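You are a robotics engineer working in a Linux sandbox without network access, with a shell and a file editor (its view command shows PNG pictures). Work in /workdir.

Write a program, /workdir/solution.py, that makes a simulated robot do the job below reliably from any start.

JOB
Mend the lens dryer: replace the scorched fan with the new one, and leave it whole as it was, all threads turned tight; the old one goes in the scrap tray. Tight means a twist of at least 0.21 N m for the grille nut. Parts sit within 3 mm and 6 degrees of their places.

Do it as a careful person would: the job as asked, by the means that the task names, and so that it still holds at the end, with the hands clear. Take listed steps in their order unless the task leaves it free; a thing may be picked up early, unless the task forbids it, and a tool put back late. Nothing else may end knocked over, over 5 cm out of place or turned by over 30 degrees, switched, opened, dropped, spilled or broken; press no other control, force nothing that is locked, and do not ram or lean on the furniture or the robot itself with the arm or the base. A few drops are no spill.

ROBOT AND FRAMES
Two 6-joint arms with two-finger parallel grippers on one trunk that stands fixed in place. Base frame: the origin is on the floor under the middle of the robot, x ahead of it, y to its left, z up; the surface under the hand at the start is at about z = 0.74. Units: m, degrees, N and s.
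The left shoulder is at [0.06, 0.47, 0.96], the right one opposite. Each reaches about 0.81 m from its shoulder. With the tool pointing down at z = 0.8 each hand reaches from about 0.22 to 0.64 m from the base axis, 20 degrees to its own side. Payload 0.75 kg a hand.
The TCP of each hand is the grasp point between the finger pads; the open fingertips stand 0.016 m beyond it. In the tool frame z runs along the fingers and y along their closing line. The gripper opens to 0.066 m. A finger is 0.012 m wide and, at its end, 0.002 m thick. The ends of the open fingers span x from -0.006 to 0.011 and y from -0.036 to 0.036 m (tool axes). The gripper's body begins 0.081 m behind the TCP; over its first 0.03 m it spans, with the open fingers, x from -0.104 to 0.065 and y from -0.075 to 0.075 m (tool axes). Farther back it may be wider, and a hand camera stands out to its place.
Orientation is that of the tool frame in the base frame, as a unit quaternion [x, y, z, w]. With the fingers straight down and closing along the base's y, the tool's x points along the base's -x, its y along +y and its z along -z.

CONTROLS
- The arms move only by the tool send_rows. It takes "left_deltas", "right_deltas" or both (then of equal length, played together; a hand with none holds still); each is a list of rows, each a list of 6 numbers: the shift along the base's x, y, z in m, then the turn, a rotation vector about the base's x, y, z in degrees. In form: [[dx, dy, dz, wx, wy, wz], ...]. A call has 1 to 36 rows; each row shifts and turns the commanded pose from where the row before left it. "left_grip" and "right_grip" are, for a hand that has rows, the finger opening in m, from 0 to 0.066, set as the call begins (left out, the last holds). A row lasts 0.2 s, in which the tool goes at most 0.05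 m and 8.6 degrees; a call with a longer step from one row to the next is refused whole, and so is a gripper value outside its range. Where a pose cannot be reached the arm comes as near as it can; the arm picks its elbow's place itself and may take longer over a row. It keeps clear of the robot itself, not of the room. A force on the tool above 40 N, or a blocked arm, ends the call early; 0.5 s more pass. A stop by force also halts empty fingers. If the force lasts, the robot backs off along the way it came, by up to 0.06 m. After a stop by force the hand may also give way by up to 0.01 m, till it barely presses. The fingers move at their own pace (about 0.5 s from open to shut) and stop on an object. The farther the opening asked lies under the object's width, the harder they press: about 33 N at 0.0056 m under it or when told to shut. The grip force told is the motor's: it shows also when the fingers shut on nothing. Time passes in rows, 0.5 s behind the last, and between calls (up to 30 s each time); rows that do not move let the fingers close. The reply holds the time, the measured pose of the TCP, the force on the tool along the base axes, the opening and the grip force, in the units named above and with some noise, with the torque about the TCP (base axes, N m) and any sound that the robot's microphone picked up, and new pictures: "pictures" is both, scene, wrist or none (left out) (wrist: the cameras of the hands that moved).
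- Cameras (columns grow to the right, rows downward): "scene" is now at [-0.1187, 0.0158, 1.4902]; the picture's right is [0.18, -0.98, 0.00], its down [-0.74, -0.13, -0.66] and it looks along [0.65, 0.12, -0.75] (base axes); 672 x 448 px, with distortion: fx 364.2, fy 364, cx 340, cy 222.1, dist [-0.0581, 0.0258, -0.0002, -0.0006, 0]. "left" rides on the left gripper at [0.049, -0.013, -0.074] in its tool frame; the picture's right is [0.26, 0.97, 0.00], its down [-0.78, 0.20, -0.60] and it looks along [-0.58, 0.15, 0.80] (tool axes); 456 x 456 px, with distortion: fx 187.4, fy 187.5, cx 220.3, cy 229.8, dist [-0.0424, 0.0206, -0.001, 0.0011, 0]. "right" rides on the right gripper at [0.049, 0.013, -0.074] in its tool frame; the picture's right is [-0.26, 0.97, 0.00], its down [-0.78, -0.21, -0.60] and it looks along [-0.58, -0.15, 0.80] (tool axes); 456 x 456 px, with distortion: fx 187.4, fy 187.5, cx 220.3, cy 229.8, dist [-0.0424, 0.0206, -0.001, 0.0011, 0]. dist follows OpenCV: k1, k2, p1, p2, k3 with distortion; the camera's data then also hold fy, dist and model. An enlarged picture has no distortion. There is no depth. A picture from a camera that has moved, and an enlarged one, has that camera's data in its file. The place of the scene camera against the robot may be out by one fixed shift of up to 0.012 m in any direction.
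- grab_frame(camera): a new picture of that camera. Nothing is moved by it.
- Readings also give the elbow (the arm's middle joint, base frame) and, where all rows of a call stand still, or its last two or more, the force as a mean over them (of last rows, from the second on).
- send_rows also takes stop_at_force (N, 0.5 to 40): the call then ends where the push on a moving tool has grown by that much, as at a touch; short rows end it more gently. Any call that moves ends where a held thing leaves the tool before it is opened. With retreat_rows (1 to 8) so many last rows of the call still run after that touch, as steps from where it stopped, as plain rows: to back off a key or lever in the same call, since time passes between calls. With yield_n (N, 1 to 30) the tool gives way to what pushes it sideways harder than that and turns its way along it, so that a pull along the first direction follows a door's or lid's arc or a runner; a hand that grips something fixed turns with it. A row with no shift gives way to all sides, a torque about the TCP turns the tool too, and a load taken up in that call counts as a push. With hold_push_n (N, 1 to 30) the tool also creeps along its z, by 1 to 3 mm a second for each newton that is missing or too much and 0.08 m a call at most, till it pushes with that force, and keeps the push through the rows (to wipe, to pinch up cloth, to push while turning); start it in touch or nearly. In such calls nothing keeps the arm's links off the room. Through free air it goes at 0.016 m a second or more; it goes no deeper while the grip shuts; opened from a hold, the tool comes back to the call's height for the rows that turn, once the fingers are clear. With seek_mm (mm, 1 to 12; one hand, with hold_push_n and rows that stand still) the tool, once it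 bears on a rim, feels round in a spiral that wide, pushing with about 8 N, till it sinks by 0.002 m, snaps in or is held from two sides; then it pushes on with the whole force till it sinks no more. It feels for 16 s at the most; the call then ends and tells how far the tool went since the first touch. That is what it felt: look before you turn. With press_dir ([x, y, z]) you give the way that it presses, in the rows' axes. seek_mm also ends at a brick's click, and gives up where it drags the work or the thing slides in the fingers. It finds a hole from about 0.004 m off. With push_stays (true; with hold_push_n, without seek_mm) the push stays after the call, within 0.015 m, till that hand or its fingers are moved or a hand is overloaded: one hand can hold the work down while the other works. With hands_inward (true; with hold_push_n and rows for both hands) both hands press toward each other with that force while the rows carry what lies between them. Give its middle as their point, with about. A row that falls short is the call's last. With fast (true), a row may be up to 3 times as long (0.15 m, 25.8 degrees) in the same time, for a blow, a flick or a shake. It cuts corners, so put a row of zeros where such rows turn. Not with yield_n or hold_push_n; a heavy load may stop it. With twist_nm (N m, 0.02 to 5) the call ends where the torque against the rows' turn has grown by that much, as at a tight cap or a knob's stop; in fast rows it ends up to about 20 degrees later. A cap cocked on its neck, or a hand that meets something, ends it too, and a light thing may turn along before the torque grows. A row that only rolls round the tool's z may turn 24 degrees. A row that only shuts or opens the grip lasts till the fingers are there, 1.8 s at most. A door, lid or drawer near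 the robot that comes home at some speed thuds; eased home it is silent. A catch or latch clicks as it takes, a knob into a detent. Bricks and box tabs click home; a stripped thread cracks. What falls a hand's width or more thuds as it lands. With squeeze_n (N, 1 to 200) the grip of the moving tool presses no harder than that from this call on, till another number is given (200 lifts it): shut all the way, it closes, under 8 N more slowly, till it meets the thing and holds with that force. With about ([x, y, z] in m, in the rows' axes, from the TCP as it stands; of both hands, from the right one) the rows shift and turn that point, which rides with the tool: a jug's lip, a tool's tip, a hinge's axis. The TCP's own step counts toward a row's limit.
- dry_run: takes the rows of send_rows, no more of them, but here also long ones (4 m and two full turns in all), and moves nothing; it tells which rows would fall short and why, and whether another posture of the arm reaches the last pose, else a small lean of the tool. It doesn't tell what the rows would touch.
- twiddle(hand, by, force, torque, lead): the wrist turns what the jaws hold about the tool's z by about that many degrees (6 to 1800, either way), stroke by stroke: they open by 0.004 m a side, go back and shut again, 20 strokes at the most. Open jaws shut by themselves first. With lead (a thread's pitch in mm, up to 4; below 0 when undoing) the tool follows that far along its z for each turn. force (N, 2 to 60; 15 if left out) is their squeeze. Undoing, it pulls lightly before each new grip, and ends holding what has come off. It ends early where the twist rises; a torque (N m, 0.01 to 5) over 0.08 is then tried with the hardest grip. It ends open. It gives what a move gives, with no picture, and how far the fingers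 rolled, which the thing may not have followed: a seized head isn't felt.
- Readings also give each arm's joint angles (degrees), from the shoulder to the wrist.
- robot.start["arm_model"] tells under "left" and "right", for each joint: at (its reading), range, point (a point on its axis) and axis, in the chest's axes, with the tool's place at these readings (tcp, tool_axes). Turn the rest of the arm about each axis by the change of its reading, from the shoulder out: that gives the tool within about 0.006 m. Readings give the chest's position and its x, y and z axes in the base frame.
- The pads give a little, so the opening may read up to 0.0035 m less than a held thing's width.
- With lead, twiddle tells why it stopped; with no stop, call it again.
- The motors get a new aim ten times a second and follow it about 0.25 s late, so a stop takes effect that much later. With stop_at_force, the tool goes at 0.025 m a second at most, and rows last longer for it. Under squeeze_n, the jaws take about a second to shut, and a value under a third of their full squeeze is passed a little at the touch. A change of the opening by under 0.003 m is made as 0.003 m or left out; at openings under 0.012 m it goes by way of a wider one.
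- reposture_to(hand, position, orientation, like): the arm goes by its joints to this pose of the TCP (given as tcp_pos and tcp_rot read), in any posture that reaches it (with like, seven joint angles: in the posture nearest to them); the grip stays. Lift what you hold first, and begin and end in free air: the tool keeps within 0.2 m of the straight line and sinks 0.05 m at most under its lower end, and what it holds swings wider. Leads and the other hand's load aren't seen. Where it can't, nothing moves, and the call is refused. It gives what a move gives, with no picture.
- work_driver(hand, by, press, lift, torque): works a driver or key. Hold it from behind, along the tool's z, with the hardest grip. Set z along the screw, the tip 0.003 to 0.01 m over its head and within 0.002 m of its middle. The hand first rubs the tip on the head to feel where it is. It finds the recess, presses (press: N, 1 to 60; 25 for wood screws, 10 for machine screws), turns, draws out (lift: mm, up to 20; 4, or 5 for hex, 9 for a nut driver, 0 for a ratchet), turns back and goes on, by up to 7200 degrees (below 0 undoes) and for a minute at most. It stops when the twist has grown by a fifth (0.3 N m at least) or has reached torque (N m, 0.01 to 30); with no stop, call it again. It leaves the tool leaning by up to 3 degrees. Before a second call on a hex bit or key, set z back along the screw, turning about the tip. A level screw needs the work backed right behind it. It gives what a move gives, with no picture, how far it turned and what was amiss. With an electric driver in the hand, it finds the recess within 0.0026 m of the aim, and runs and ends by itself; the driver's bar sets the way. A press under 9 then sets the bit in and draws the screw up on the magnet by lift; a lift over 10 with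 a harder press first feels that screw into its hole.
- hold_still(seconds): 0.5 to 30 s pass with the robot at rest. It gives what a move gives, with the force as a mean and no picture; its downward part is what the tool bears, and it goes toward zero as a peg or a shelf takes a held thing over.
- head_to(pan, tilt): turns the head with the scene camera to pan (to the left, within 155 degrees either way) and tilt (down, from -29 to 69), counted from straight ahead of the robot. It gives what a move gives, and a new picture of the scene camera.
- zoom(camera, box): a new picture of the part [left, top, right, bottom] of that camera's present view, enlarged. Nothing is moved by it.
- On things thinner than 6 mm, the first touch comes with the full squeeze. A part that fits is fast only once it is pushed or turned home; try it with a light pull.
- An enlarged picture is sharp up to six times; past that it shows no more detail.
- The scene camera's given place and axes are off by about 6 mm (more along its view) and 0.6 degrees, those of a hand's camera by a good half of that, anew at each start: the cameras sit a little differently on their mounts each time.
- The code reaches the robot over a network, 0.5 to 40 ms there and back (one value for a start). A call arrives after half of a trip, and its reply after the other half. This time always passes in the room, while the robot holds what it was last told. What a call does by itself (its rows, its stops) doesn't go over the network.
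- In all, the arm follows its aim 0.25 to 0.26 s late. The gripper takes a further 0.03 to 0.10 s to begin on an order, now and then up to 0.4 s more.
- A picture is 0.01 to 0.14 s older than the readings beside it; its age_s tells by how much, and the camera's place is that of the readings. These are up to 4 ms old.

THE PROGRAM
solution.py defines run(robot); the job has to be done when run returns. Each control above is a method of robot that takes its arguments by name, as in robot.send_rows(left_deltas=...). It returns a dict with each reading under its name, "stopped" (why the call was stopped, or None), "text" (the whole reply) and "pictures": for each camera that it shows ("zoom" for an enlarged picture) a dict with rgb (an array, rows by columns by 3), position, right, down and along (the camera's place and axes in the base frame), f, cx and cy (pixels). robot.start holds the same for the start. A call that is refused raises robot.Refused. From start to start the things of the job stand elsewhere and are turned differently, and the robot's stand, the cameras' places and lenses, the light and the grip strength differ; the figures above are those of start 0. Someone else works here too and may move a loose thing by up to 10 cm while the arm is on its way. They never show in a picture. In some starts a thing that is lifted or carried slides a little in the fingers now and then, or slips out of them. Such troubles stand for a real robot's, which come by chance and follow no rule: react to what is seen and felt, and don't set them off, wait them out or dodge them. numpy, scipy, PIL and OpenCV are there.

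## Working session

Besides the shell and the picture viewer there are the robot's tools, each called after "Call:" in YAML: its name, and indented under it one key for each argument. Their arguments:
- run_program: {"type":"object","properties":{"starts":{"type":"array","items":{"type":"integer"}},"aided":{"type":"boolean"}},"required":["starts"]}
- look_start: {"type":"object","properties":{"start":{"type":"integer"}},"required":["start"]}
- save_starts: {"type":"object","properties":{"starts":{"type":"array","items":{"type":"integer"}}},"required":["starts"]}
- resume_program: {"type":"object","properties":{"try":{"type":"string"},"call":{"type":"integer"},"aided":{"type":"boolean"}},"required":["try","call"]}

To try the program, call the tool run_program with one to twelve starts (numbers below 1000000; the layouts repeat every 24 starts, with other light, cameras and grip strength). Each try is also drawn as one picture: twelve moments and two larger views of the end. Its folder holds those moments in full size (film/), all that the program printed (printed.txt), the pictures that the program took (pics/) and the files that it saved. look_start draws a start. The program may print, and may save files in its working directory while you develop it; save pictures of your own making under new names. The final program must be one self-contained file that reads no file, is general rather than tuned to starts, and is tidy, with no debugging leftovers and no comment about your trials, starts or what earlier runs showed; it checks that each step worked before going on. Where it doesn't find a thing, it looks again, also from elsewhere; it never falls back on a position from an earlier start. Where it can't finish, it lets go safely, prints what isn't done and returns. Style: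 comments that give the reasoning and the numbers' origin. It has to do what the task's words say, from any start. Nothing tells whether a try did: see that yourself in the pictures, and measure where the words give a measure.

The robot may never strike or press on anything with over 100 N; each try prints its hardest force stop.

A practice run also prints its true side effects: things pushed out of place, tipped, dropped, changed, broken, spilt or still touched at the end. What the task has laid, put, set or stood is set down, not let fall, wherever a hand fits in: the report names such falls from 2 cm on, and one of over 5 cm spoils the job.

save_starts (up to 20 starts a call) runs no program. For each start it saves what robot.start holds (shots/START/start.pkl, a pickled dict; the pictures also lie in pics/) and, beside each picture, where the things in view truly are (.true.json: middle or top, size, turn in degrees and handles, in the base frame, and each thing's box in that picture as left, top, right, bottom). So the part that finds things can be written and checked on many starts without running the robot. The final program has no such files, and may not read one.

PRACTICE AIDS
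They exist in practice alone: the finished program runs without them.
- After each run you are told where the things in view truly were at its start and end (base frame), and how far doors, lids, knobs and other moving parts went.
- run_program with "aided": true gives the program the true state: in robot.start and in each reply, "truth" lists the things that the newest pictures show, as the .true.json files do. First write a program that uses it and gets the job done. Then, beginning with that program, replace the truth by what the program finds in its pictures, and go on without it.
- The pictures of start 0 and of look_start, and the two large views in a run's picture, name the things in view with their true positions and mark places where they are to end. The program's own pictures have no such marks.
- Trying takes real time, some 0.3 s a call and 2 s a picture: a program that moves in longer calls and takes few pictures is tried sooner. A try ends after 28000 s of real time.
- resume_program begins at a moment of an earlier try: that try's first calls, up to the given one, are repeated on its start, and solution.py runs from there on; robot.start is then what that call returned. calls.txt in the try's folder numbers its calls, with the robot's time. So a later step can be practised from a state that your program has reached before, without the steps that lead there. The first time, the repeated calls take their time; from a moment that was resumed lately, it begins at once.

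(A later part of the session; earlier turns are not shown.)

View /workdir/dev/m.png

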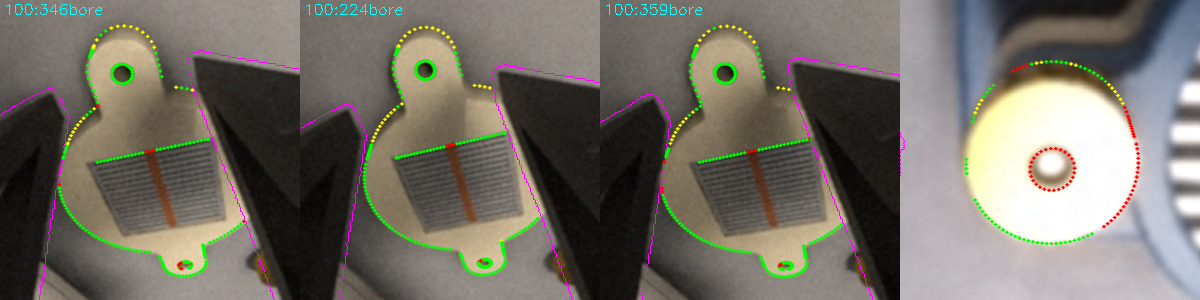

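```bash
cd /workdir/dev; wc -l vis.py arm.py table.py job.py devlib.py; cat build.sh; cat vis.py
```

```text
  444 vis.py
  306 arm.py
   60 table.py
  803 job.py
   65 devlib.py
 1678 total
#!/bin/bash
cd /workdir/dev; cat vis.py arm.py table.py job.py devlib.py "$@" > ../solution.py; python3 -m py_compile ../solution.py
import itertools

import cv2
import numpy as np
from scipy.optimize import least_squares
from scipy.spatial.transform import Rotation

MM = 0.001
DEG = np.pi / 180
UP = np.array([0.0, 0.0, 1.0])


def turn(rotvec):
    return cv2.Rodrigues(np.asarray(rotvec, float))[0]


def rotvec(R):
    return Rotation.from_matrix(R).as_rotvec()


def frame(p=(0, 0, 0), R=None, yaw=0.0):
    T = np.eye(4)
    T[:3, :3] = turn(UP * yaw) if R is None else R
    T[:3, 3] = p
    return T


def inv(T):
    return frame(-T[:3, :3].T @ T[:3, 3], T[:3, :3].T)


def apply(T, P):
    return np.asarray(P, float) @ T[:3, :3].T + T[:3, 3]


def unit(v):
    return v / np.maximum(np.linalg.norm(v, axis=-1, keepdims=True), 1e-12)


class Shape:
    """A rectangle of half sides (a, b) about (x, 0), grown by the radius r."""

    def __init__(self, r, a=0.0, b=0.0, x=0.0):
        self.r, self.a, self.b, self.x = r * MM, a * MM, b * MM, x * MM

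    def distance(self, P):
        d = np.abs(P[:, :2] - [self.x, 0]) - [self.a, self.b]
        return np.linalg.norm(np.maximum(d, 0), axis=1) + np.minimum(d.max(1), 0) - self.r

    def outline(self):
        length = 2 * np.pi * self.r + 4 * (self.a + self.b)
        step = np.clip(length / 130, 0.8 * MM, 3 * MM)
        corners = np.array([[1, 1], [-1, 1], [-1, -1], [1, -1], [1, 1]]) * [self.a, self.b]
        points, normals = [], []
        for k in range(4):
            n = max(2, round(self.r * np.pi / 2 / step))
            m = round(np.linalg.norm(corners[k + 1] - corners[k]) / step)
            angles = np.r_[k + (np.arange(n) + 0.5) / n, np.full(m, k + 1)] * np.pi / 2
            along = np.r_[np.zeros(n), (np.arange(m) + 0.5) / max(m, 1)]
            normals.append(np.c_[np.cos(angles), np.sin(angles)])
            points.append(corners[k] + np.outer(along, corners[k + 1] - corners[k]))
        normals = np.vstack(normals)
        return np.vstack(points) + self.r * normals + [self.x, 0], normals

    def crossing(self, origin, rays):
        """Ray lengths at which the rays enter and leave the upright prism over the shape."""
        o, d = origin[:2] - [self.x, 0], rays[:, :2] + 1e-12
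        enter, leave = np.full(len(d), np.inf), np.full(len(d), -np.inf)
        spans = []
        for corner in {(i * self.a, j * self.b) for i in (-1, 1) for j in (-1, 1)}:
            e = o - corner
            dd, de = (d * d).sum(1), d @ e
            root = de * de - dd * (e @ e - self.r ** 2)
            half = np.sign(root) * np.sqrt(np.abs(root))
            spans.append(((-de - half) / dd, (-de + half) / dd))
        for half in ([self.a + self.r, self.b], [self.a, self.b + self.r]):
            if min(half) > 0:
                t0, t1 = (-np.array(half) - o) / d, (np.array(half) - o) / d
                spans.append((np.minimum(t0, t1).max(1), np.maximum(t0, t1).min(1)))
        for t0, t1 in spans:
            enter = np.where(t0 < t1, np.minimum(enter, t0), enter)
            leave = np.where(t0 < t1, np.maximum(leave, t1), leave)
        return enter, leave


class Solid:
    """An upright prism of one colour: a union of shapes, less holes, with rounded edges."""

    def __init__(self, colour, z0, z1, shapes, holes=(), edge=0.0, sharp=True):
        self.colour, self.z0, self.z1 = COLOUR_NAMES.index(colour), z0 * MM, z1 * MM
        self.shapes, self.holes, self.edge = shapes, holes, edge * MM
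        self.rims = []
        for shape in shapes if sharp else ():
            P, N = shape.outline()
            free = np.ones(len(P), bool)
            for other in shapes:
                if other is not shape:
                    free &= other.distance(P) > 3 * MM
            self.rims.append((P, N, free))
        for hole in holes if sharp else ():
            P, N = hole.outline()
            self.rims.append((P, -N, np.ones(len(P), bool)))

    def distance(self, P):
        """How far points lie beside or above the solid."""
        beside = np.min([shape.distance(P) for shape in self.shapes], 0)
        return np.max([beside, P[:, 2] - self.z1] + [-hole.distance(P) for hole in self.holes], 0)

    def contour(self, eye):
        """Points of the outline as seen from the eye, with the surface normals there."""
        points, normals = [np.zeros((0, 3))], [np.zeros((0, 3))]
        tags = [np.zeros(0, int)]
        for k, (P, N, free) in enumerate(self.rims):
            N = np.c_[N, np.zeros(len(N))]
            for z, sign in ((self.z1 - self.edge, 1), (self.z0 + self.edge, -1)):
                core = np.c_[P, np.full(len(P), z)] - self.edge * N
                side, face = ((eye - core) * N).sum(1), sign * (eye[2] - z)
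                grazed = free & (side * face < 0) & (sign > 0 or k < len(self.shapes) or self.z1 - self.z0 < MM)
                normal = unit(abs(face) * N + np.outer(np.abs(side), sign * UP))[grazed]
                points.append(core[grazed] + self.edge * normal)
                normals.append(normal)
                tags.append(np.full(len(normal), 3 * k + (sign < 0)))
            side = ((eye[:2] - P) * N[:, :2]).sum(1)
            count = int((self.z1 - self.z0 - 2 * self.edge) / (1.2 * MM))
            if k < len(self.shapes) and count:
                for i in np.flatnonzero(free & (side * np.roll(side, -1) < 0)):
                    i = min(i, (i + 1) % len(P), key=lambda j: abs(side[j]))
                    z = np.linspace(self.z0 + self.edge, self.z1 - self.edge, count + 2)[1:-1]
                    points.append(np.c_[np.tile(P[i], (count, 1)), z])
                    normals.append(np.tile(N[i], (count, 1)))
                    tags.append(np.full(count, 3 * k + 2))
        self.tags = np.concatenate(tags)
        return np.vstack(points), np.vstack(normals)

    def depth(self, eye, rays):
        """Ray lengths to the first hit; rounding takes 0.55 of its radius off a sharp edge."""
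        t0 = (self.z0 + 0.55 * self.edge - eye[2]) / (rays[:, 2] + 1e-12)
        t1 = (self.z1 - 0.55 * self.edge - eye[2]) / (rays[:, 2] + 1e-12)
        holes = [hole.crossing(eye, rays) for hole in self.holes]
        best = np.full(len(rays), np.inf)
        for shape in self.shapes:
            enter, leave = shape.crossing(eye, rays)
            enter, leave = np.maximum(enter, np.minimum(t0, t1)), np.minimum(leave, np.maximum(t0, t1))
            for h0, h1 in holes:
                enter = np.where((h0 < enter) & (enter < h1), h1, enter)
            best = np.where((enter < leave) & (enter > 0), np.minimum(best, enter), best)
        return best


# log brightness, red-blue and green chroma, each with its spread
COLOURS = {
    "table": ((0.0, 0.0, 0.0), (0.35, 0.035, 0.04)),
    "blue": ((-0.5, -0.17, 0.0), (0.4, 0.065, 0.05)),
    "cream": ((0.15, 0.065, 0.03), (0.3, 0.045, 0.05)),
    "black": ((-1.3, -0.03, 0.0), (0.4, 0.06, 0.06)),
    "lid": ((-0.85, -0.02, 0.0), (0.35, 0.05, 0.05)),
    "pit": ((-1.9, -0.01, 0.0), (0.4, 0.06, 0.06)),
    "sheen": ((-0.6, -0.01, 0.0), (0.2, 0.04, 0.04)),
    "brass": ((-0.65, 0.3, 0.11), (0.45, 0.11, 0.09)),
    "glare": ((0.4, 0.06, 0.05), (0.25, 0.08, 0.06)),
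    "bore": ((-1.4, 0.22, 0.0), (0.45, 0.13, 0.11)),
    "yellow": ((-0.3, 0.42, 0.23), (0.45, 0.1, 0.1)),
    "brown": ((-1.2, 0.16, -0.01), (0.45, 0.07, 0.06)),
    "steel": ((-0.6, 0.0, 0.0), (0.55, 0.06, 0.05)),
    "red": ((-0.7, 0.5, -0.45), (0.35, 0.15, 0.15)),
}
COLOUR_NAMES = list(COLOURS)
GLOSSY = np.array([COLOUR_NAMES.index({"black": "sheen", "brass": "glare", "pit": "table"}.get(name, name)) for name in COLOURS])
COLOUR_MEAN, COLOUR_SPREAD = np.array(list(COLOURS.values())).transpose(1, 0, 2)

PLATE = [Shape(46), Shape(12, a=60)]
BASE = [Solid("blue", 11, 40, [Shape(20, a=62, b=36)], edge=3),
        Solid("black", 40, 40.2, [Shape(35.3)]),
        Solid("table", 40, 40.4, [Shape(18.4)]),
        Solid("steel", 40, 60, [Shape(3)], sharp=False),
        Solid("steel", 40, 111, [Shape(3, x=-60), Shape(3, x=60)], sharp=False)]
SHROUD = [Solid("black", 0, 22, PLATE, [Shape(38)], sharp=False),
          Solid("black", 0, 22, [Shape(12, x=-60), Shape(12, x=60)], edge=1.5),
          Solid("black", 22, 27.2, PLATE, [Shape(21.8)], sharp=False),
          Solid("lid", 27.2, 27.6, PLATE, [Shape(21.8)]),
          Solid("pit", 0, 0.2, [Shape(38)], sharp=False),
          Solid("pit", 27.6, 27.8, [Shape(3.5, x=-60), Shape(3.5, x=60)])]
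HEATER = [Solid("cream", 0, 15, PLATE, [Shape(0.5, a=24, b=24)], edge=1),
          Solid("steel", 2, 13, [Shape(0.5, a=24, b=24)], sharp=False)]
GRILLE = [Solid("blue", 0, 15, PLATE, [Shape(37.3)], edge=1.5),
          Solid("steel", 2, 10, [Shape(37.3)], sharp=False)]
NUT = [Solid("brass", 3.5, 15, [Shape(14)], edge=0.6), Solid("brass", 0, 3.5, [Shape(7.5)]),
       Solid("bore", 15, 15.2, [Shape(3.6)]), Solid("bore", -0.2, 0, [Shape(3.6)])]
NEW_FAN, OLD_FAN = ([Solid(colour, 0, 3, [Shape(33)]), Solid(colour, 3, 25, [Shape(9)], sharp=False)]
                    for colour in ("yellow", "brown"))
TRAY = [Solid("red", 0, 25, [Shape(10, a=55, b=45)], [Shape(7, a=55, b=45)], edge=1),
        Solid("red", 0, 0.2, [Shape(8, a=55, b=45)], sharp=False)]


class Picture:
    def __init__(self, data, white=(1, 1, 1)):
        self.rgb = data["rgb"]
        self.height, self.width = self.rgb.shape[:2]
        self.f = np.array([data["f"], data.get("fy", data["f"])])
        self.centre = np.array([data["cx"], data["cy"]])
        self.dist = np.array(data.get("dist", np.zeros(5)), float)
        axes = np.array([data["right"], data["down"], data["along"]]).T
        self.told = frame(data["position"], Rotation.from_matrix(axes).as_matrix())
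        self.smooth = cv2.GaussianBlur(self.rgb.astype(np.float32) / np.float32(white), (0, 0), 0.7)
        self.tones = tones(self.smooth)
        self.hidden = np.zeros((self.height, self.width), np.uint8)

    def project(self, P):
        x, y = (P[..., :2] / np.maximum(P[..., 2:], 1e-3)).T
        k1, k2, p1, p2, k3 = self.dist
        r2 = np.minimum(x * x + y * y, 4.0)
        gain = 1 + r2 * (k1 + r2 * (k2 + r2 * k3))
        return np.array([x * gain + 2 * p1 * x * y + p2 * (r2 + 2 * x * x),
                         y * gain + p1 * (r2 + 2 * y * y) + 2 * p2 * x * y]).T * self.f + self.centre

    def rays(self, uv):
        flat = (np.reshape(uv, (-1, 1, 2)) - self.centre) / self.f
        flat = cv2.undistortPoints(flat, np.eye(3), self.dist)[:, 0]
        return unit(np.c_[flat, np.ones(len(flat))])

    def sample(self, image, uv):
        return cv2.remap(image, uv.astype(np.float32), None, cv2.INTER_LINEAR,
                         borderMode=cv2.BORDER_REPLICATE)

    def shows(self, uv):
        inside = ((uv > 2) & (uv < [self.width - 3, self.height - 3])).all(-1)
        u, v = np.where(inside[..., None], uv + 0.5, 0).astype(int).T
        return inside & (self.hidden[v, u].T == 0)


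def tones(rgb):
    r, g, b = rgb[..., 0], rgb[..., 1], rgb[..., 2]
    total = r + g + b + 30
    return np.stack([np.log(total), (r - b) / total, (2 * g - r - b) / total], -1)


def first_hit(bodies, rays):
    depth, colour = np.full(len(rays), np.inf), np.zeros(len(rays), int)
    for solids, T in bodies:
        eye, local = inv(T)[:3, 3], rays @ T[:3, :3]
        for solid in solids:
            d = solid.depth(eye, local)
            colour[d < depth] = solid.colour
            depth = np.minimum(depth, d)
    return depth, colour


class Edges:
    """The colour edges that some bodies should show in a picture; poses are in the camera frame."""

    def __init__(self, picture, bodies, others):
        P, N, inner, tags = [], [], [], []
        for i, (solids, T) in enumerate(bodies):
            for j, solid in enumerate(solids):
                points, normals = solid.contour(inv(T)[:3, 3])
                P.append(apply(T, points))
                N.append(normals @ T[:3, :3].T)
                inner.append(np.full(len(points), solid.colour))
                tags.append(solid.tags + 100 * j + 1000 * i)
        P, N, inner, tags = np.vstack(P), np.vstack(N), np.concatenate(inner), np.concatenate(tags)
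        reach = np.linalg.norm(P, axis=1)
        aside = N * np.maximum(0.6 * MM, 2 * reach / picture.f[0])[:, None]
        d_in, c_in = first_hit(bodies + others, unit(P - aside))
        _, outer = first_hit(bodies + others, unit(P + aside))
        _, beyond = first_hit(bodies + others, unit(P + 1.8 * aside))
        uv = picture.project(P)
        keep = ((c_in == inner) & (outer != inner) & (outer == beyond) & (d_in > reach - 45 * MM)
                & (P[:, 2] > 0.02) & picture.shows(uv))
        along = unit(picture.project(P + 1e-4 * np.cross(unit(P), N)) - uv)
        normal = np.c_[along[:, 1], -along[:, 0]]
        self.P, self.uv, self.normal = P[keep], uv[keep], normal[keep]
        self.inner, self.outer, self.tags = inner[keep], outer[keep], tags[keep]

    def likeness(self, inside, outside):
        """How well tones on the two sides (edges by candidates by 3) suit each edge, from 0 to 1."""
        best = 0
        for inner, outer in (self.inner, self.outer), (GLOSSY[self.inner], GLOSSY[self.outer]):
            m0, m1 = COLOUR_MEAN[inner, None], COLOUR_MEAN[outer, None]
            s0, s1 = COLOUR_SPREAD[inner, None], COLOUR_SPREAD[outer, None]
            both = np.hypot(s0, s1)
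            step, due = (outside - inside) / both, (m1 - m0) / both
            misfit = ((((inside - m0) / s0)[..., 1:] ** 2).sum(-1) + (((outside - m1) / s1)[..., 1:] ** 2).sum(-1)
                      + (step - due)[..., 0] ** 2)
            contrast = np.clip(2.5 * (step * due).sum(-1) / ((due * due).sum(-1) + 1e-9) - 0.35, 0, 1)
            best = np.maximum(best, contrast * np.exp(-np.maximum(misfit - 5, 0) / 4))
        return best

    def best_shift(self, picture, radius):
        step = max(2.0, radius / 14)
        grid = np.arange(-radius, radius + 1, step)
        shifts = np.stack(np.meshgrid(grid, grid), -1).reshape(-1, 2)
        aside = (1.5 + 0.7 * step) * self.normal
        score = self.likeness(picture.sample(picture.tones, (self.uv - aside)[:, None] + shifts),
                              picture.sample(picture.tones, (self.uv + aside)[:, None] + shifts)).mean(0)
        best = np.argmax(score * (1 - 0.15 * (shifts ** 2).sum(1) / radius ** 2))
        return shifts[best], score[best]

    def measure(self, picture, radius):
        """Each edge's offset along its normal in pixels, and how surely it was found."""
        s = np.arange(-radius - 3, radius + 4)
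        line = self.uv[:, None] + s[:, None] * self.normal[:, None]
        rgb = picture.sample(picture.smooth, line)
        tone = tones(rgb)
        likeness = self.likeness(tone[:, :-6], tone[:, 6:])
        free = picture.shows(line)
        likeness *= free[:, :-6] & free[:, 6:]
        jump = rgb[:, 6:] - rgb[:, :-6]
        slope = ((rgb[:, 4:-2] - rgb[:, 2:-4]) * unit(jump)).sum(-1)
        score = likeness * np.sqrt(np.maximum(slope, 0)) * (1 - 0.4 * (s[3:-3] / radius) ** 2)
        rows, k = np.arange(len(rgb)), score.argmax(1)
        window = rgb[rows[:, None], k[:, None] + np.arange(7)]
        rise = np.diff((window * unit(jump[rows, k])[:, None]).sum(-1), axis=1)
        rise = np.maximum(rise - 0.25 * rise.max(1, keepdims=True), 1e-9)
        offset = s[k + 3] + (rise * (np.arange(6) - 2.5)).sum(1) / rise.sum(1)
        return offset, likeness[rows, k] * (slope[rows, k] > 4)


class Fit:
    """A pose in the camera frame with its covariance, and the count and share of the due edges that bear it out."""

    def __init__(self, T, information, good=(False,)):
        self.T, self.cov, self.count, self.share = T, np.linalg.inv(information), np.sum(good), np.mean(good)

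    def score(self):
        return self.count * self.share


def fit(picture, parts, guess, spread, others=(), radius=12, pivot=(0, 0, 0)):
    """Pose in the camera frame of a rigid group of parts, by pulling its edges onto the picture's."""
    others = list(others)
    prior = np.diag(1 / np.asarray(spread, float) ** 2) if np.ndim(spread) == 1 else np.linalg.inv(spread)
    T = guess.copy()
    for stage, reach in enumerate(([0] if radius > 12 else []) + [12, 8, 5, 3, 3][(radius < 8) * 2:]):
        edges = Edges(picture, [(solids, T @ place) for solids, place in parts], others)
        if len(edges.P) < 8:
            return Fit(guess, prior)
        if reach:
            offset, sure = edges.measure(picture, reach)
        else:
            offset, sure = edges.normal @ edges.best_shift(picture, radius)[0], np.ones(len(edges.P))
        local = apply(inv(T), edges.P)
        scale = max(0.7, reach / 4) if reach else 6.0
        for _ in range(4):
            P = apply(T, local)
            uv = picture.project(P)
            miss = offset - ((uv - edges.uv) * edges.normal).sum(1)
            pull = np.stack([((picture.project(P + 1e-5 * axis) - uv) * edges.normal).sum(1) / 1e-5
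                             for axis in guess[:3, :3].T], 1)
            arm = (P - apply(T, pivot)) @ guess[:3, :3]
            J = np.c_[pull, np.cross(arm, pull)]
            weight = sure / (2.5 * scale) ** 2
            if reach:
                weight = weight / (1 + (miss / (scale * (3 if _ == 0 else 1.5))) ** 2) ** 2
            away = np.r_[(apply(T, pivot) - apply(guess, pivot)) @ guess[:3, :3],
                         rotvec(guess[:3, :3].T @ T[:3, :3])]
            H = J.T @ (J * weight[:, None]) + prior
            d = np.linalg.solve(H, J.T @ (weight * miss) - prior @ away)
            R = turn(guess[:3, :3] @ d[3:]) @ T[:3, :3]
            T = frame(apply(T, pivot) + guess[:3, :3] @ d[:3] - R @ pivot, R)
    found = Fit(T, H, (sure > 0.3) & (np.abs(miss) < 1.5))
    note_fit(found, edges, miss, sure)
    return found


def is_flipped(picture, T):
    """Whether a nut, fitted by its outline, lies the other way up: its top is plain, its foot has the collar's step."""
    facing = -unit(T[:3, 3]) @ T[:3, 2]
    radii, angles = np.meshgrid(np.linspace(5, 11, 13) * MM, np.arange(0, 360, 10) * DEG)
    ring = np.stack([radii * np.cos(angles), radii * np.sin(angles), np.full(radii.shape, 15 * MM if facing > 0 else 3.5 * MM)], -1)
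    light = picture.sample(picture.tones[..., 0], picture.project(apply(T, ring)))
    step = np.abs(light[:, 2:] - light[:, :-2]).max(1)
    note('   facing %.2f step' % facing, np.percentile(step, [25, 50, 75]) * 100)
    return abs(facing) > 0.5 and (np.median(step) > 0.05) == (facing > 0)


def white_point(rgb):
    pixels = cv2.blur(rgb, (5, 5))[::4, ::4].reshape(-1, 3).astype(float)
    total = pixels.sum(1)
    pixels = pixels[(total > np.percentile(total, 60)) & (pixels.max(1) < 250)]
    white = np.median(pixels / pixels.mean(1, keepdims=True), axis=0)
    return white / white.mean()


FINGER = np.array([[15.73, 17.65, -20], [8.61, 1.96, 16], [8.61, -0.1, 16], [-1.23, -0.1, 16], [-21.6, 5.59, -40]]) * MM


def finger_edges(width):
    points, ahead, sides = [], [], []
    for side in (-1, 1):
        corners = (FINGER + [0, width / 2, 0]) * [1, side, 1]
        for a, b, count in ((0, 1, 24), (2, 3, 8), (3, 4, 32)):
            share = np.linspace(0.1, 0.9, count)[:, None]
            points.append(corners[a] + share * (corners[b] - corners[a]))
            ahead.append(points[-1] + 0.01 * side * (corners[b] - corners[a]))
    return np.vstack(points), np.vstack(ahead)


def fit_mount(shots, told):
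    """The camera's pose in the tool frame, from the dark fingers' outline in (picture, opening) shots."""
    def seen(picture, width, mount):
        uv, ahead = (picture.project(apply(inv(mount), P)) for P in finger_edges(width))
        along = unit(ahead - uv)
        return uv, np.c_[-along[:, 1], along[:, 0]]

    picture, width = shots[0]
    grid = np.arange(-12, 12.1, 1.2) * MM
    shifts = np.stack(np.meshgrid(grid, grid, grid), -1).reshape(-1, 3)
    P = apply(inv(told), finger_edges(width)[0][::2, None] - shifts)
    uv, normal = picture.project(P), 2.5 * seen(picture, width, told)[1][::2, None]
    light = picture.tones[..., 0]
    score = np.clip(picture.sample(light, uv + normal) - picture.sample(light, uv - normal), 0, 0.8).mean(0)
    x = np.r_[shifts[score.argmax()], np.zeros(3)]
    mount = lambda x: frame(told[:3, 3] + x[:3], turn(x[3:]) @ told[:3, :3])
    for reach in (8, 4, 3):
        found = []
        for picture, width in shots:
            uv, normal = seen(picture, width, mount(x))
            s = np.arange(-reach - 2, reach + 3)
            light = picture.sample(picture.smooth, uv[:, None] + s[:, None] * normal[:, None]).sum(-1)
            rise = light[:, 2:] - light[:, :-2]
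            rows, k = np.arange(len(uv)), rise[:, 1:-1].argmax(1) + 1
            a, b, c = rise[rows, k - 1], rise[rows, k], rise[rows, k + 1]
            offset = s[k + 1] + np.clip((a - c) / (2 * (a - 2 * b + c) - 1e-6), -1, 1)
            found.append((uv + offset[:, None] * normal, normal, (b > 40) & picture.shows(uv)))

        def misses(x):
            out = [((seen(*shot, mount(x))[0] - uv) * normal).sum(1)[ok] for shot, (uv, normal, ok) in zip(shots, found)]
            return np.concatenate(out + [x[:3] / (4 * MM), x[3:] / (0.35 * DEG)])
        result = least_squares(misses, x, loss="cauchy", x_scale=MM)
        x = result.x
    return mount(x), (np.abs(result.fun) < 1).sum()


FINGER_SHADE = np.vstack([np.array([[-23, 9, -68], [20, 60, -75], [34, 60, -48], [34, 22, -48], [20, 12, -30]]) * MM, FINGER,
                          np.array([[-26, 6, -52]]) * MM])


def hide_fingers(picture, mount, width):
    for side in (-1, 1):
        corners = (FINGER_SHADE + [0, width / 2, 0]) * [1, side, 1]
        outline = np.linspace(corners, np.roll(corners, -1, 0), 6, axis=1).reshape(-1, 3)
        uv = np.round(picture.project(apply(inv(mount), outline))).astype(np.int32)
        cv2.fillPoly(picture.hidden, [uv], 1)
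        cv2.polylines(picture.hidden, [uv], True, 1, 5)
```

```bash
cd /workdir/dev; cat arm.py table.py
```

```text
def tool_down(heading):
    """Tool axes with the fingers down and the hand camera looking along the heading."""
    return turn(UP * heading) @ np.diag([-1.0, 1.0, -1.0])


def heading_of(v):
    return np.arctan2(v[1], v[0])


def lean_of(tool):
    """The angle between a tool's fingers and straight down."""
    return np.arccos(np.clip(-tool[2, 2], -1, 1))


def raised(T, dz):
    return frame(UP * dz) @ T


def between(A, B, share):
    return frame(A[:3, 3] + share * (B[:3, 3] - A[:3, 3]), turn(share * rotvec(B[:3, :3] @ A[:3, :3].T)) @ A[:3, :3])


def easing(seconds):
    """The share of the way done after each row of 0.2 s, slower at both ends."""
    count = int(np.ceil(seconds / 0.2)) + 1
    pace = np.minimum(np.minimum(np.arange(count), np.arange(count)[::-1]) + 1, 2.5)
    return np.cumsum(pace) / pace.sum()


class Trouble(Exception):
    """A step did not come off; the job looks at the table afresh and goes on from what it finds."""


class Arm:
    JOINTS = [0, 1, 3, 4, 5, 6]
    HAND, REACH = 0.2, 0.601
    SLACK = np.array([0.1, 0.25, 0.25, 0.15, 0.3, 0.3]) * DEG

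    def __init__(self, robot, side):
        self.robot, self.side = robot, side
        model, chest = robot.start["arm_model"][side], np.array(robot.start["chest position"])
        self.rest = np.array(model["at"])[self.JOINTS] * DEG
        self.limits = np.array(model["range"])[self.JOINTS] * DEG
        self.points = np.array(model["point"])[self.JOINTS] + chest
        self.axes = unit(np.array(model["axis"])[self.JOINTS])
        self.tool = frame(model["tcp"] + chest, Rotation.from_matrix(np.transpose(model["tool_axes"])).as_matrix())
        self.shoulder = self.points[1]
        self.shift, self.offsets, self.bias = np.zeros(3), np.zeros(6), np.zeros(6)
        self.read(robot.start)
        self.forget()
        self.parked, self.calibrated, self.least_width = False, False, 0.0
        data = robot.start["pictures"][side]
        self.white = white_point(data["rgb"])
        self.lens = Picture(data, self.white)
        self.mount = fit_mount([(self.lens, self.width)], inv(self.pose) @ self.lens.told)[0]

    def shot(self, close_on=None):
        """A picture of the hand's camera, whole or enlarged round a point, and that camera's pose."""
        camera = self.pose @ self.mount
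        if close_on is None:
            data = self.robot.grab_frame(camera=self.side)["pictures"][self.side]
        else:
            half = self.lens.width // 5
            middle = np.clip(self.lens.project(apply(inv(camera), close_on)), half, 4 * half).astype(int)
            data = self.robot.zoom(camera=self.side, box=np.r_[middle - half, middle + half].tolist())["pictures"]["zoom"]
        picture = Picture(data, self.white)
        hide_fingers(picture, self.mount, self.width)
        return picture, camera

    def chain(self, q):
        """The tool's pose as it would be read at these joint angles, and each joint's axis and point."""
        T, axes, points = np.eye(4), [], []
        for axis, point, angle in zip(self.axes, self.points, q - self.rest):
            axes.append(T[:3, :3] @ axis)
            points.append(apply(T, point))
            R = turn(axis * angle)
            T = T @ frame(point - R @ point, R)
        return T @ self.tool, np.array(axes), np.array(points)

    def jacobian(self, q, point=(0, 0, 0)):
        T, axes, points = self.chain(q)
        return T, np.vstack([np.cross(axes, apply(T, point) - points).T, axes.T])

    def solve(self, goal, q):
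        for _ in range(40):
            T, J = self.jacobian(q)
            miss = np.r_[goal[:3, 3] - T[:3, 3], rotvec(goal[:3, :3] @ T[:3, :3].T)]
            if np.abs(miss).max() < 1e-6:
                return q
            step = np.linalg.solve(J.T @ J + 1e-8 * np.eye(6), J.T @ miss)
            q = q + step / max(1, np.abs(step).max() / 0.3)
        raise Trouble(f"the {self.side} hand does not reach {goal[:3, 3].round(3)}")

    def sag(self, q):
        T, axes, points = self.chain(q)
        torque = np.zeros(6)
        for joints, mass, at in ((2, 0.17, points[2]), (3, 0.69, points[4]), (6, 0.7, apply(T, [0, 0, -0.1]))):
            torque[:joints] += (np.cross(at - points, -9.81 * mass * UP) * axes).sum(1)[:joints]
        return torque * [0, 0.003, 0.0022, 0.008, 0.011, 0]

    def friction(self, q):
        """How far an aim has to lead each joint to move it; that grows with the joint's load."""
        return np.array([0.27, 0.08, 0.15, 0.15, 0, 0.23]) * DEG + np.abs(self.sag(q)) * [0, 0.56, 0.75, 0, 0, 0]

    def read(self, reply):
        self.reply = reply
        value = lambda name: np.array(reply[f"{self.side}_{name}"])
        q = value("joint angles")[self.JOINTS] * DEG
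        T, J = self.jacobian(q)
        miss = np.r_[value("tcp_pos") - T[:3, 3], rotvec(Rotation.from_quat(value("tcp_rot")).as_matrix() @ T[:3, :3].T)]
        weight = 1 / np.repeat([0.12 * MM, 0.06 * DEG], 3)
        A = J * weight[:, None]
        self.q = q + np.linalg.solve(A.T @ A + np.eye(6) / (0.035 * DEG) ** 2, A.T @ (weight * miss))
        self.force, self.torque, self.width = value("contact_force"), value("torque"), float(value("width"))
        self.twist = -self.torque @ T[:3, 2]

    @property
    def pose(self):
        return frame(self.shift) @ self.chain(self.q + self.offsets)[0]

    def calibrate(self, pose):
        """Take the tool's true pose: its turn from the read one goes to the wrist's joints, the rest is a shift."""
        self.shift = np.zeros(3)
        for _ in range(4):
            T, J = self.jacobian(self.q + self.offsets)
            self.offsets[3:] += np.linalg.solve(J[3:, 3:], rotvec(pose[:3, :3] @ T[:3, :3].T))
        self.shift, self.calibrated = (pose - self.pose)[:3, 3], True

    def joints_for(self, pose, near):
        return self.solve(frame(-self.shift) @ pose, near + self.offsets) - self.offsets

    def send(self, rows, grip=None, **options):
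        options[f"{self.side}_deltas"] = (np.array(rows) / [1, 1, 1, DEG, DEG, DEG]).tolist()
        if grip is not None:
            options[f"{self.side}_grip"], self.least_width = float(grip), 0.0
        self.read(self.robot.send_rows(**options))
        if self.reply["stopped"]:
            self.forget()
            if "twist_nm" not in options:
                raise Trouble(f"the {self.side} arm was stopped: {self.reply['stopped']}")
        if f"{self.side} hand out of reach" in self.reply["text"]:
            self.forget()
            raise Trouble(f"the {self.side} hand did not get where it was sent")
        if self.least_width and self.width < self.least_width:
            self.least_width = 0.0
            raise Trouble(f"the {self.side} hand has lost its hold")
        return self.reply["stopped"]

    def play(self, aims, **options):
        poses = [self.chain(aim)[0] for aim in [self.aim] + aims]
        rows = []
        for A, B in zip(poses, poses[1:]):
            row = np.r_[B[:3, 3] - A[:3, 3], rotvec(B[:3, :3] @ A[:3, :3].T)]
            pieces = 1 + int(max(np.linalg.norm(row[:3]) / 0.049, np.linalg.norm(row[3:]) / (8.5 * DEG)))
            rows += [row / pieces] * pieces
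        self.aim = aims[-1]
        for k in range(0, len(rows), 36):
            self.send(rows[k:k + 36], **options)

    def forget(self):
        self.aim, self.wound = self.q - self.sag(self.q), np.zeros(6)

    def wind(self):
        """How far the aim leads each joint. In free air friction bounds that, which mends a lost aim."""
        lead = self.aim - self.q + self.sag(self.q)
        bound = self.friction(self.q) + self.SLACK
        wind = np.clip(lead - self.bias, -bound, bound)
        self.bias = lead - wind
        return wind

    def relax(self, **options):
        """Take the lead out of the aim, so that the hand neither creeps on nor drags what it is about to grip."""
        self.wound = np.zeros(6)
        return self.play([self.aim - self.wind() * [1, 1, 1, 0, 0, 0]], **options)

    def anchor(self):
        self.aim, self.bias = self.aim - self.bias, np.zeros(6)
        T = self.chain(self.aim)[0]
        self.read(self.robot.reposture_to(hand=self.side, position=T[:3, 3].tolist(),
                                          orientation=Rotation.from_matrix(T[:3, :3]).as_quat().tolist(),
                                          like=np.insert(self.aim / DEG, 2, 0).tolist()))

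    def roll(self, angle, rise=0.0, step=15 * DEG, **options):
        """Turn the wrist's last joint alone, anticlockwise as seen from above."""
        axis = -self.chain(self.aim)[0][:3, 2]
        return self.nudge(axis * rise, axis * angle, int(np.ceil(abs(angle) / step)), **options)

    def follow(self, path, **options):
        wind, aims = self.wind(), []
        for before, q in zip([self.q] + path, path):
            wind = np.clip(wind + 2.5 * (q - before), -self.friction(q), self.friction(q))
            aims.append(q - self.sag(q) + self.bias + wind)
        self.wound = wind
        return self.play(aims, **options)

    def slide(self, rise, speed=0.025, **options):
        """Straight up or down with no regard to where the hand has got to: for a hand that a stud guides."""
        count = int(np.ceil(abs(rise) / speed / 0.2))
        before, aims = self.q, [self.aim]
        for k in range(1, count + 1):
            q = self.joints_for(raised(self.pose, rise * k / count), before)
            wound = np.clip(self.wound + 2.5 * (q - before), -self.friction(q), self.friction(q))
            aims.append(aims[-1] + q - before - self.sag(q) + self.sag(before) + wound - self.wound)
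            before, self.wound = q, wound
        return self.play(aims[1:], **options)

    def unload(self):
        """Rise till the hand no longer bears on anything; rising freely, it reads a force below zero."""
        for _ in range(6):
            self.slide(4 * MM)
            if self.force[2] < 0:
                break

    def move(self, goal, speed=0.1, **options):
        """A straight line to the goal, easing in and out."""
        start = self.pose
        seconds = max(np.linalg.norm(goal[:3, 3] - start[:3, 3]) / speed,
                      np.linalg.norm(rotvec(goal[:3, :3] @ start[:3, :3].T)) / (35 * DEG))
        path = [self.q]
        for share in easing(seconds):
            path.append(self.joints_for(self.eased(between(start, goal, share)), path[-1]))
        return self.follow(path[1:], **options)

    def wrist(self, pose):
        """The wrist's centre, counted from the shoulder."""
        return pose[:3, 3] - self.shift - self.HAND * pose[:3, 2] - self.shoulder

    def stretch(self, pose):
        """How far the wrist's centre would lie beyond the arm's reach."""
        return np.linalg.norm(self.wrist(pose)) - self.REACH

    def bend(self, pose):
        """How far the hand points under the forearm's line. With both in line, the wrist's joints would whirl."""
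        wrist = self.wrist(pose)
        slope = np.arcsin(unit(wrist)[2]) - np.arccos(min(np.linalg.norm(wrist) / self.REACH, 1))
        return np.arcsin(np.clip(turn(UP * heading_of(wrist)) @ [np.sin(slope), 0, -np.cos(slope)] @ pose[:3, 2], -1, 1))

    def facing(self, point):
        return heading_of(point - self.shoulder)

    def eased(self, pose):
        """The pose, leant outward about the TCP as far as it takes to reach it."""
        lean = turn(turn(UP * self.facing(pose[:3, 3])) @ [0, -0.5 * DEG, 0])
        for _ in range(90):
            if self.stretch(pose) < 0:
                break
            pose = frame(pose[:3, 3], lean @ pose[:3, :3])
        return pose

    def polar(self, pose):
        """Bearing, radius and height about the shoulder; then roll and lean, counted from that bearing."""
        offset, bearing = pose[:3, 3] - self.shoulder, self.facing(pose[:3, 3])
        R = turn(-UP * bearing) @ pose[:3, :3]
        lean = unit(np.cross(R[:, 2], UP)) * lean_of(pose)
        return np.r_[bearing, np.hypot(*offset[:2]), pose[2, 3], heading_of(-turn(-lean) @ R[:, 0]), lean[:2]]

    def travel(self, goal, level, **options):
        """Up to the level, round the shoulder and down again: the wrist never passes the end of its roll."""
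        first, last = self.polar(self.pose), self.polar(goal)
        corners = np.array([first, first, last, last])
        corners[1:3, 2] = np.maximum(corners[1:3, 2], level)
        path = [self.q]
        for a, b in zip(corners, corners[1:]):
            seconds = (np.abs(b - a) / [30 * DEG, 0.2, 0.15, 36 * DEG, 20 * DEG, 20 * DEG]).max()
            for share in easing(seconds) if seconds else ():
                bearing, radius, z, roll, *lean = a + share * (b - a)
                pose = frame(self.shoulder * [1, 1, 0], yaw=bearing) @ frame([radius, 0, z], turn(lean + [0]) @ tool_down(roll))
                path.append(self.joints_for(self.eased(pose), path[-1]))
        return self.follow(path[1:], **options)

    def nudge(self, shift=(0, 0, 0), spin=(0, 0, 0), rows=1, **options):
        """Shift and turn the aim itself: for moves in touch with something."""
        row = np.r_[shift, spin] / rows
        for _ in range(rows):
            T = self.chain(self.aim)[0]
            self.aim = self.solve(frame(T[:3, 3] + row[:3], turn(row[3:]) @ T[:3, :3]), self.aim)
        return self.send([row] * rows, **options)

    def steer(self, goal, point, sink=0.0, **options):
        """Bring a point of the tool over its place in the goal, by the nearly frictionless wrist alone."""
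        pose, J = self.pose, self.jacobian(self.q + self.offsets, point)[1]
        miss = np.r_[apply(goal, point) - apply(pose, point), rotvec(goal[:3, :3] @ pose[:3, :3].T)]
        step = np.r_[0, 0, 0, np.linalg.solve(J[np.ix_([0, 1, 5], [3, 4, 5])], miss[[0, 1, 5]])]
        step += np.linalg.solve(J, [0, 0, -sink, 0, 0, 0])
        wind, friction = self.wind(), self.friction(self.q)
        bound = np.maximum(friction, np.abs(wind))
        lead = np.where(friction > 0, np.clip(wind + 2.5 * step, -bound, bound) - wind, 0)
        self.wound = np.clip(wind + lead, -friction, friction)
        return self.play([self.aim + step + lead], **options)

    def settle(self, goal, point, tolerance):
        """Bring a point of the tool to its place in the goal, in free air. It tells whether the air was free."""
        for _ in range(8):
            pose = self.pose
            miss, spin = apply(goal, point) - apply(pose, point), rotvec(goal[:3, :3] @ pose[:3, :3].T)
            if self.force[2] > 10 and miss[2] < 1.8 * MM:
                return False
            if np.linalg.norm(miss[:2]) > 3.5 * MM or abs(miss[2]) > 1.8 * MM or np.linalg.norm(spin[:2]) > 1.2 * DEG:
                self.move(goal, 0.03)
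            elif np.linalg.norm(miss[:2]) > tolerance or abs(spin[2]) > tolerance / 0.1:
                self.steer(goal, point)
            else:
                break
        return True


TABLE = 0.74
CELL = 2.5 * MM
CELLS = np.stack(np.meshgrid(np.arange(0.1, 0.8, CELL), np.arange(-0.55, 0.62, CELL), [TABLE], indexing="ij"), -1)[:, :, 0]


def top_view(picture, camera, height=0.0):
    """The tones over the table as seen from above, with the brightness counted from the table's."""
    uv = picture.project(apply(inv(camera), CELLS + height * UP))
    view, shown = picture.sample(picture.tones, uv), picture.shows(uv)
    view[..., 0] -= np.percentile(view[shown, 0], 60)
    return view, shown


def blobs(picture, camera, solid, height):
    """The places, at a height over the table, that look like a patch of the solid's colour and size; best first."""
    view, shown = top_view(picture, camera, height + (solid.z0 + solid.z1) / 2)
    odds = np.exp(-0.5 * (((view[..., None, :] - COLOUR_MEAN[[solid.colour, 0]]) / COLOUR_SPREAD[[solid.colour, 0]]) ** 2).sum(-1))
    like = shown * odds[..., 0] / (odds.sum(-1) + 0.03)
    radius = (solid.shapes[0].r + solid.shapes[0].b) / CELL
    score = cv2.GaussianBlur(like, (0, 0), 0.7 * radius) - cv2.GaussianBlur(like, (0, 0), 1.5 * radius)
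    peaks = (score > 0.03) & (score == cv2.dilate(score, np.ones((int(radius) | 1,) * 2)))
    return CELLS[peaks][np.argsort(-score[peaks])] + height * UP


def room_in(mask):
    """Each cell's distance from the mask's border: above 0 inside, below 0 outside."""
    inside, outside = (cv2.distanceTransform(np.uint8(m), cv2.DIST_L2, 5) for m in (mask, ~mask))
    return np.clip(inside - outside, -400, 400) * CELL


def lookup(grid, points):
    index = np.round((points[..., :2] - CELLS[0, 0, :2]) / CELL).astype(int)
    index = np.clip(index, 0, np.array(grid.shape) - 1)
    return grid[index[..., 0], index[..., 1]]


def hulls(mask, joint=False):
    """The convex hull of each piece of a mask, or of all pieces together."""
    filled = np.zeros(mask.shape, np.uint8)
    contours = cv2.findContours(np.uint8(mask), cv2.RETR_EXTERNAL, cv2.CHAIN_APPROX_SIMPLE)[0]
    for contour in [np.vstack(contours)] if joint and contours else contours:
        cv2.fillConvexPoly(filled, cv2.convexHull(contour), 1)
    return filled > 0


def map_table(picture, camera, bodies):
    """Two maps: the room on the bare table, and the distance from whatever stands on it besides the bodies."""
    view, shown = top_view(picture, camera)
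    slope = np.hypot(*np.gradient(cv2.GaussianBlur(view[..., 0], (0, 0), 1.0)))
    plain = shown & (slope < 0.025) & (view[..., 0] > -0.6) & (np.hypot(view[..., 1], view[..., 2]) < 0.06)
    _, labels, sizes, _ = cv2.connectedComponentsWithStats(np.uint8(room_in(plain) > 15 * MM))
    bare = room_in((labels > 0) & (sizes[labels, cv2.CC_STAT_AREA] * CELL ** 2 > 0.02)) > -15 * MM
    rays = unit(apply(inv(camera), CELLS[::2, ::2]))
    depth, _ = first_hit([(solids, inv(camera) @ T) for solids, T in bodies], rays.reshape(-1, 3))
    known = cv2.resize(np.uint8(np.isfinite(depth)).reshape(rays.shape[:2]), bare.shape[::-1]) > 0
    strange = hulls(bare, joint=True) & ~bare & (room_in(known) < -20 * MM)
    strange = hulls(room_in(room_in(strange) > 20 * MM) > -20 * MM)
    return room_in(bare), room_in(~strange)
```

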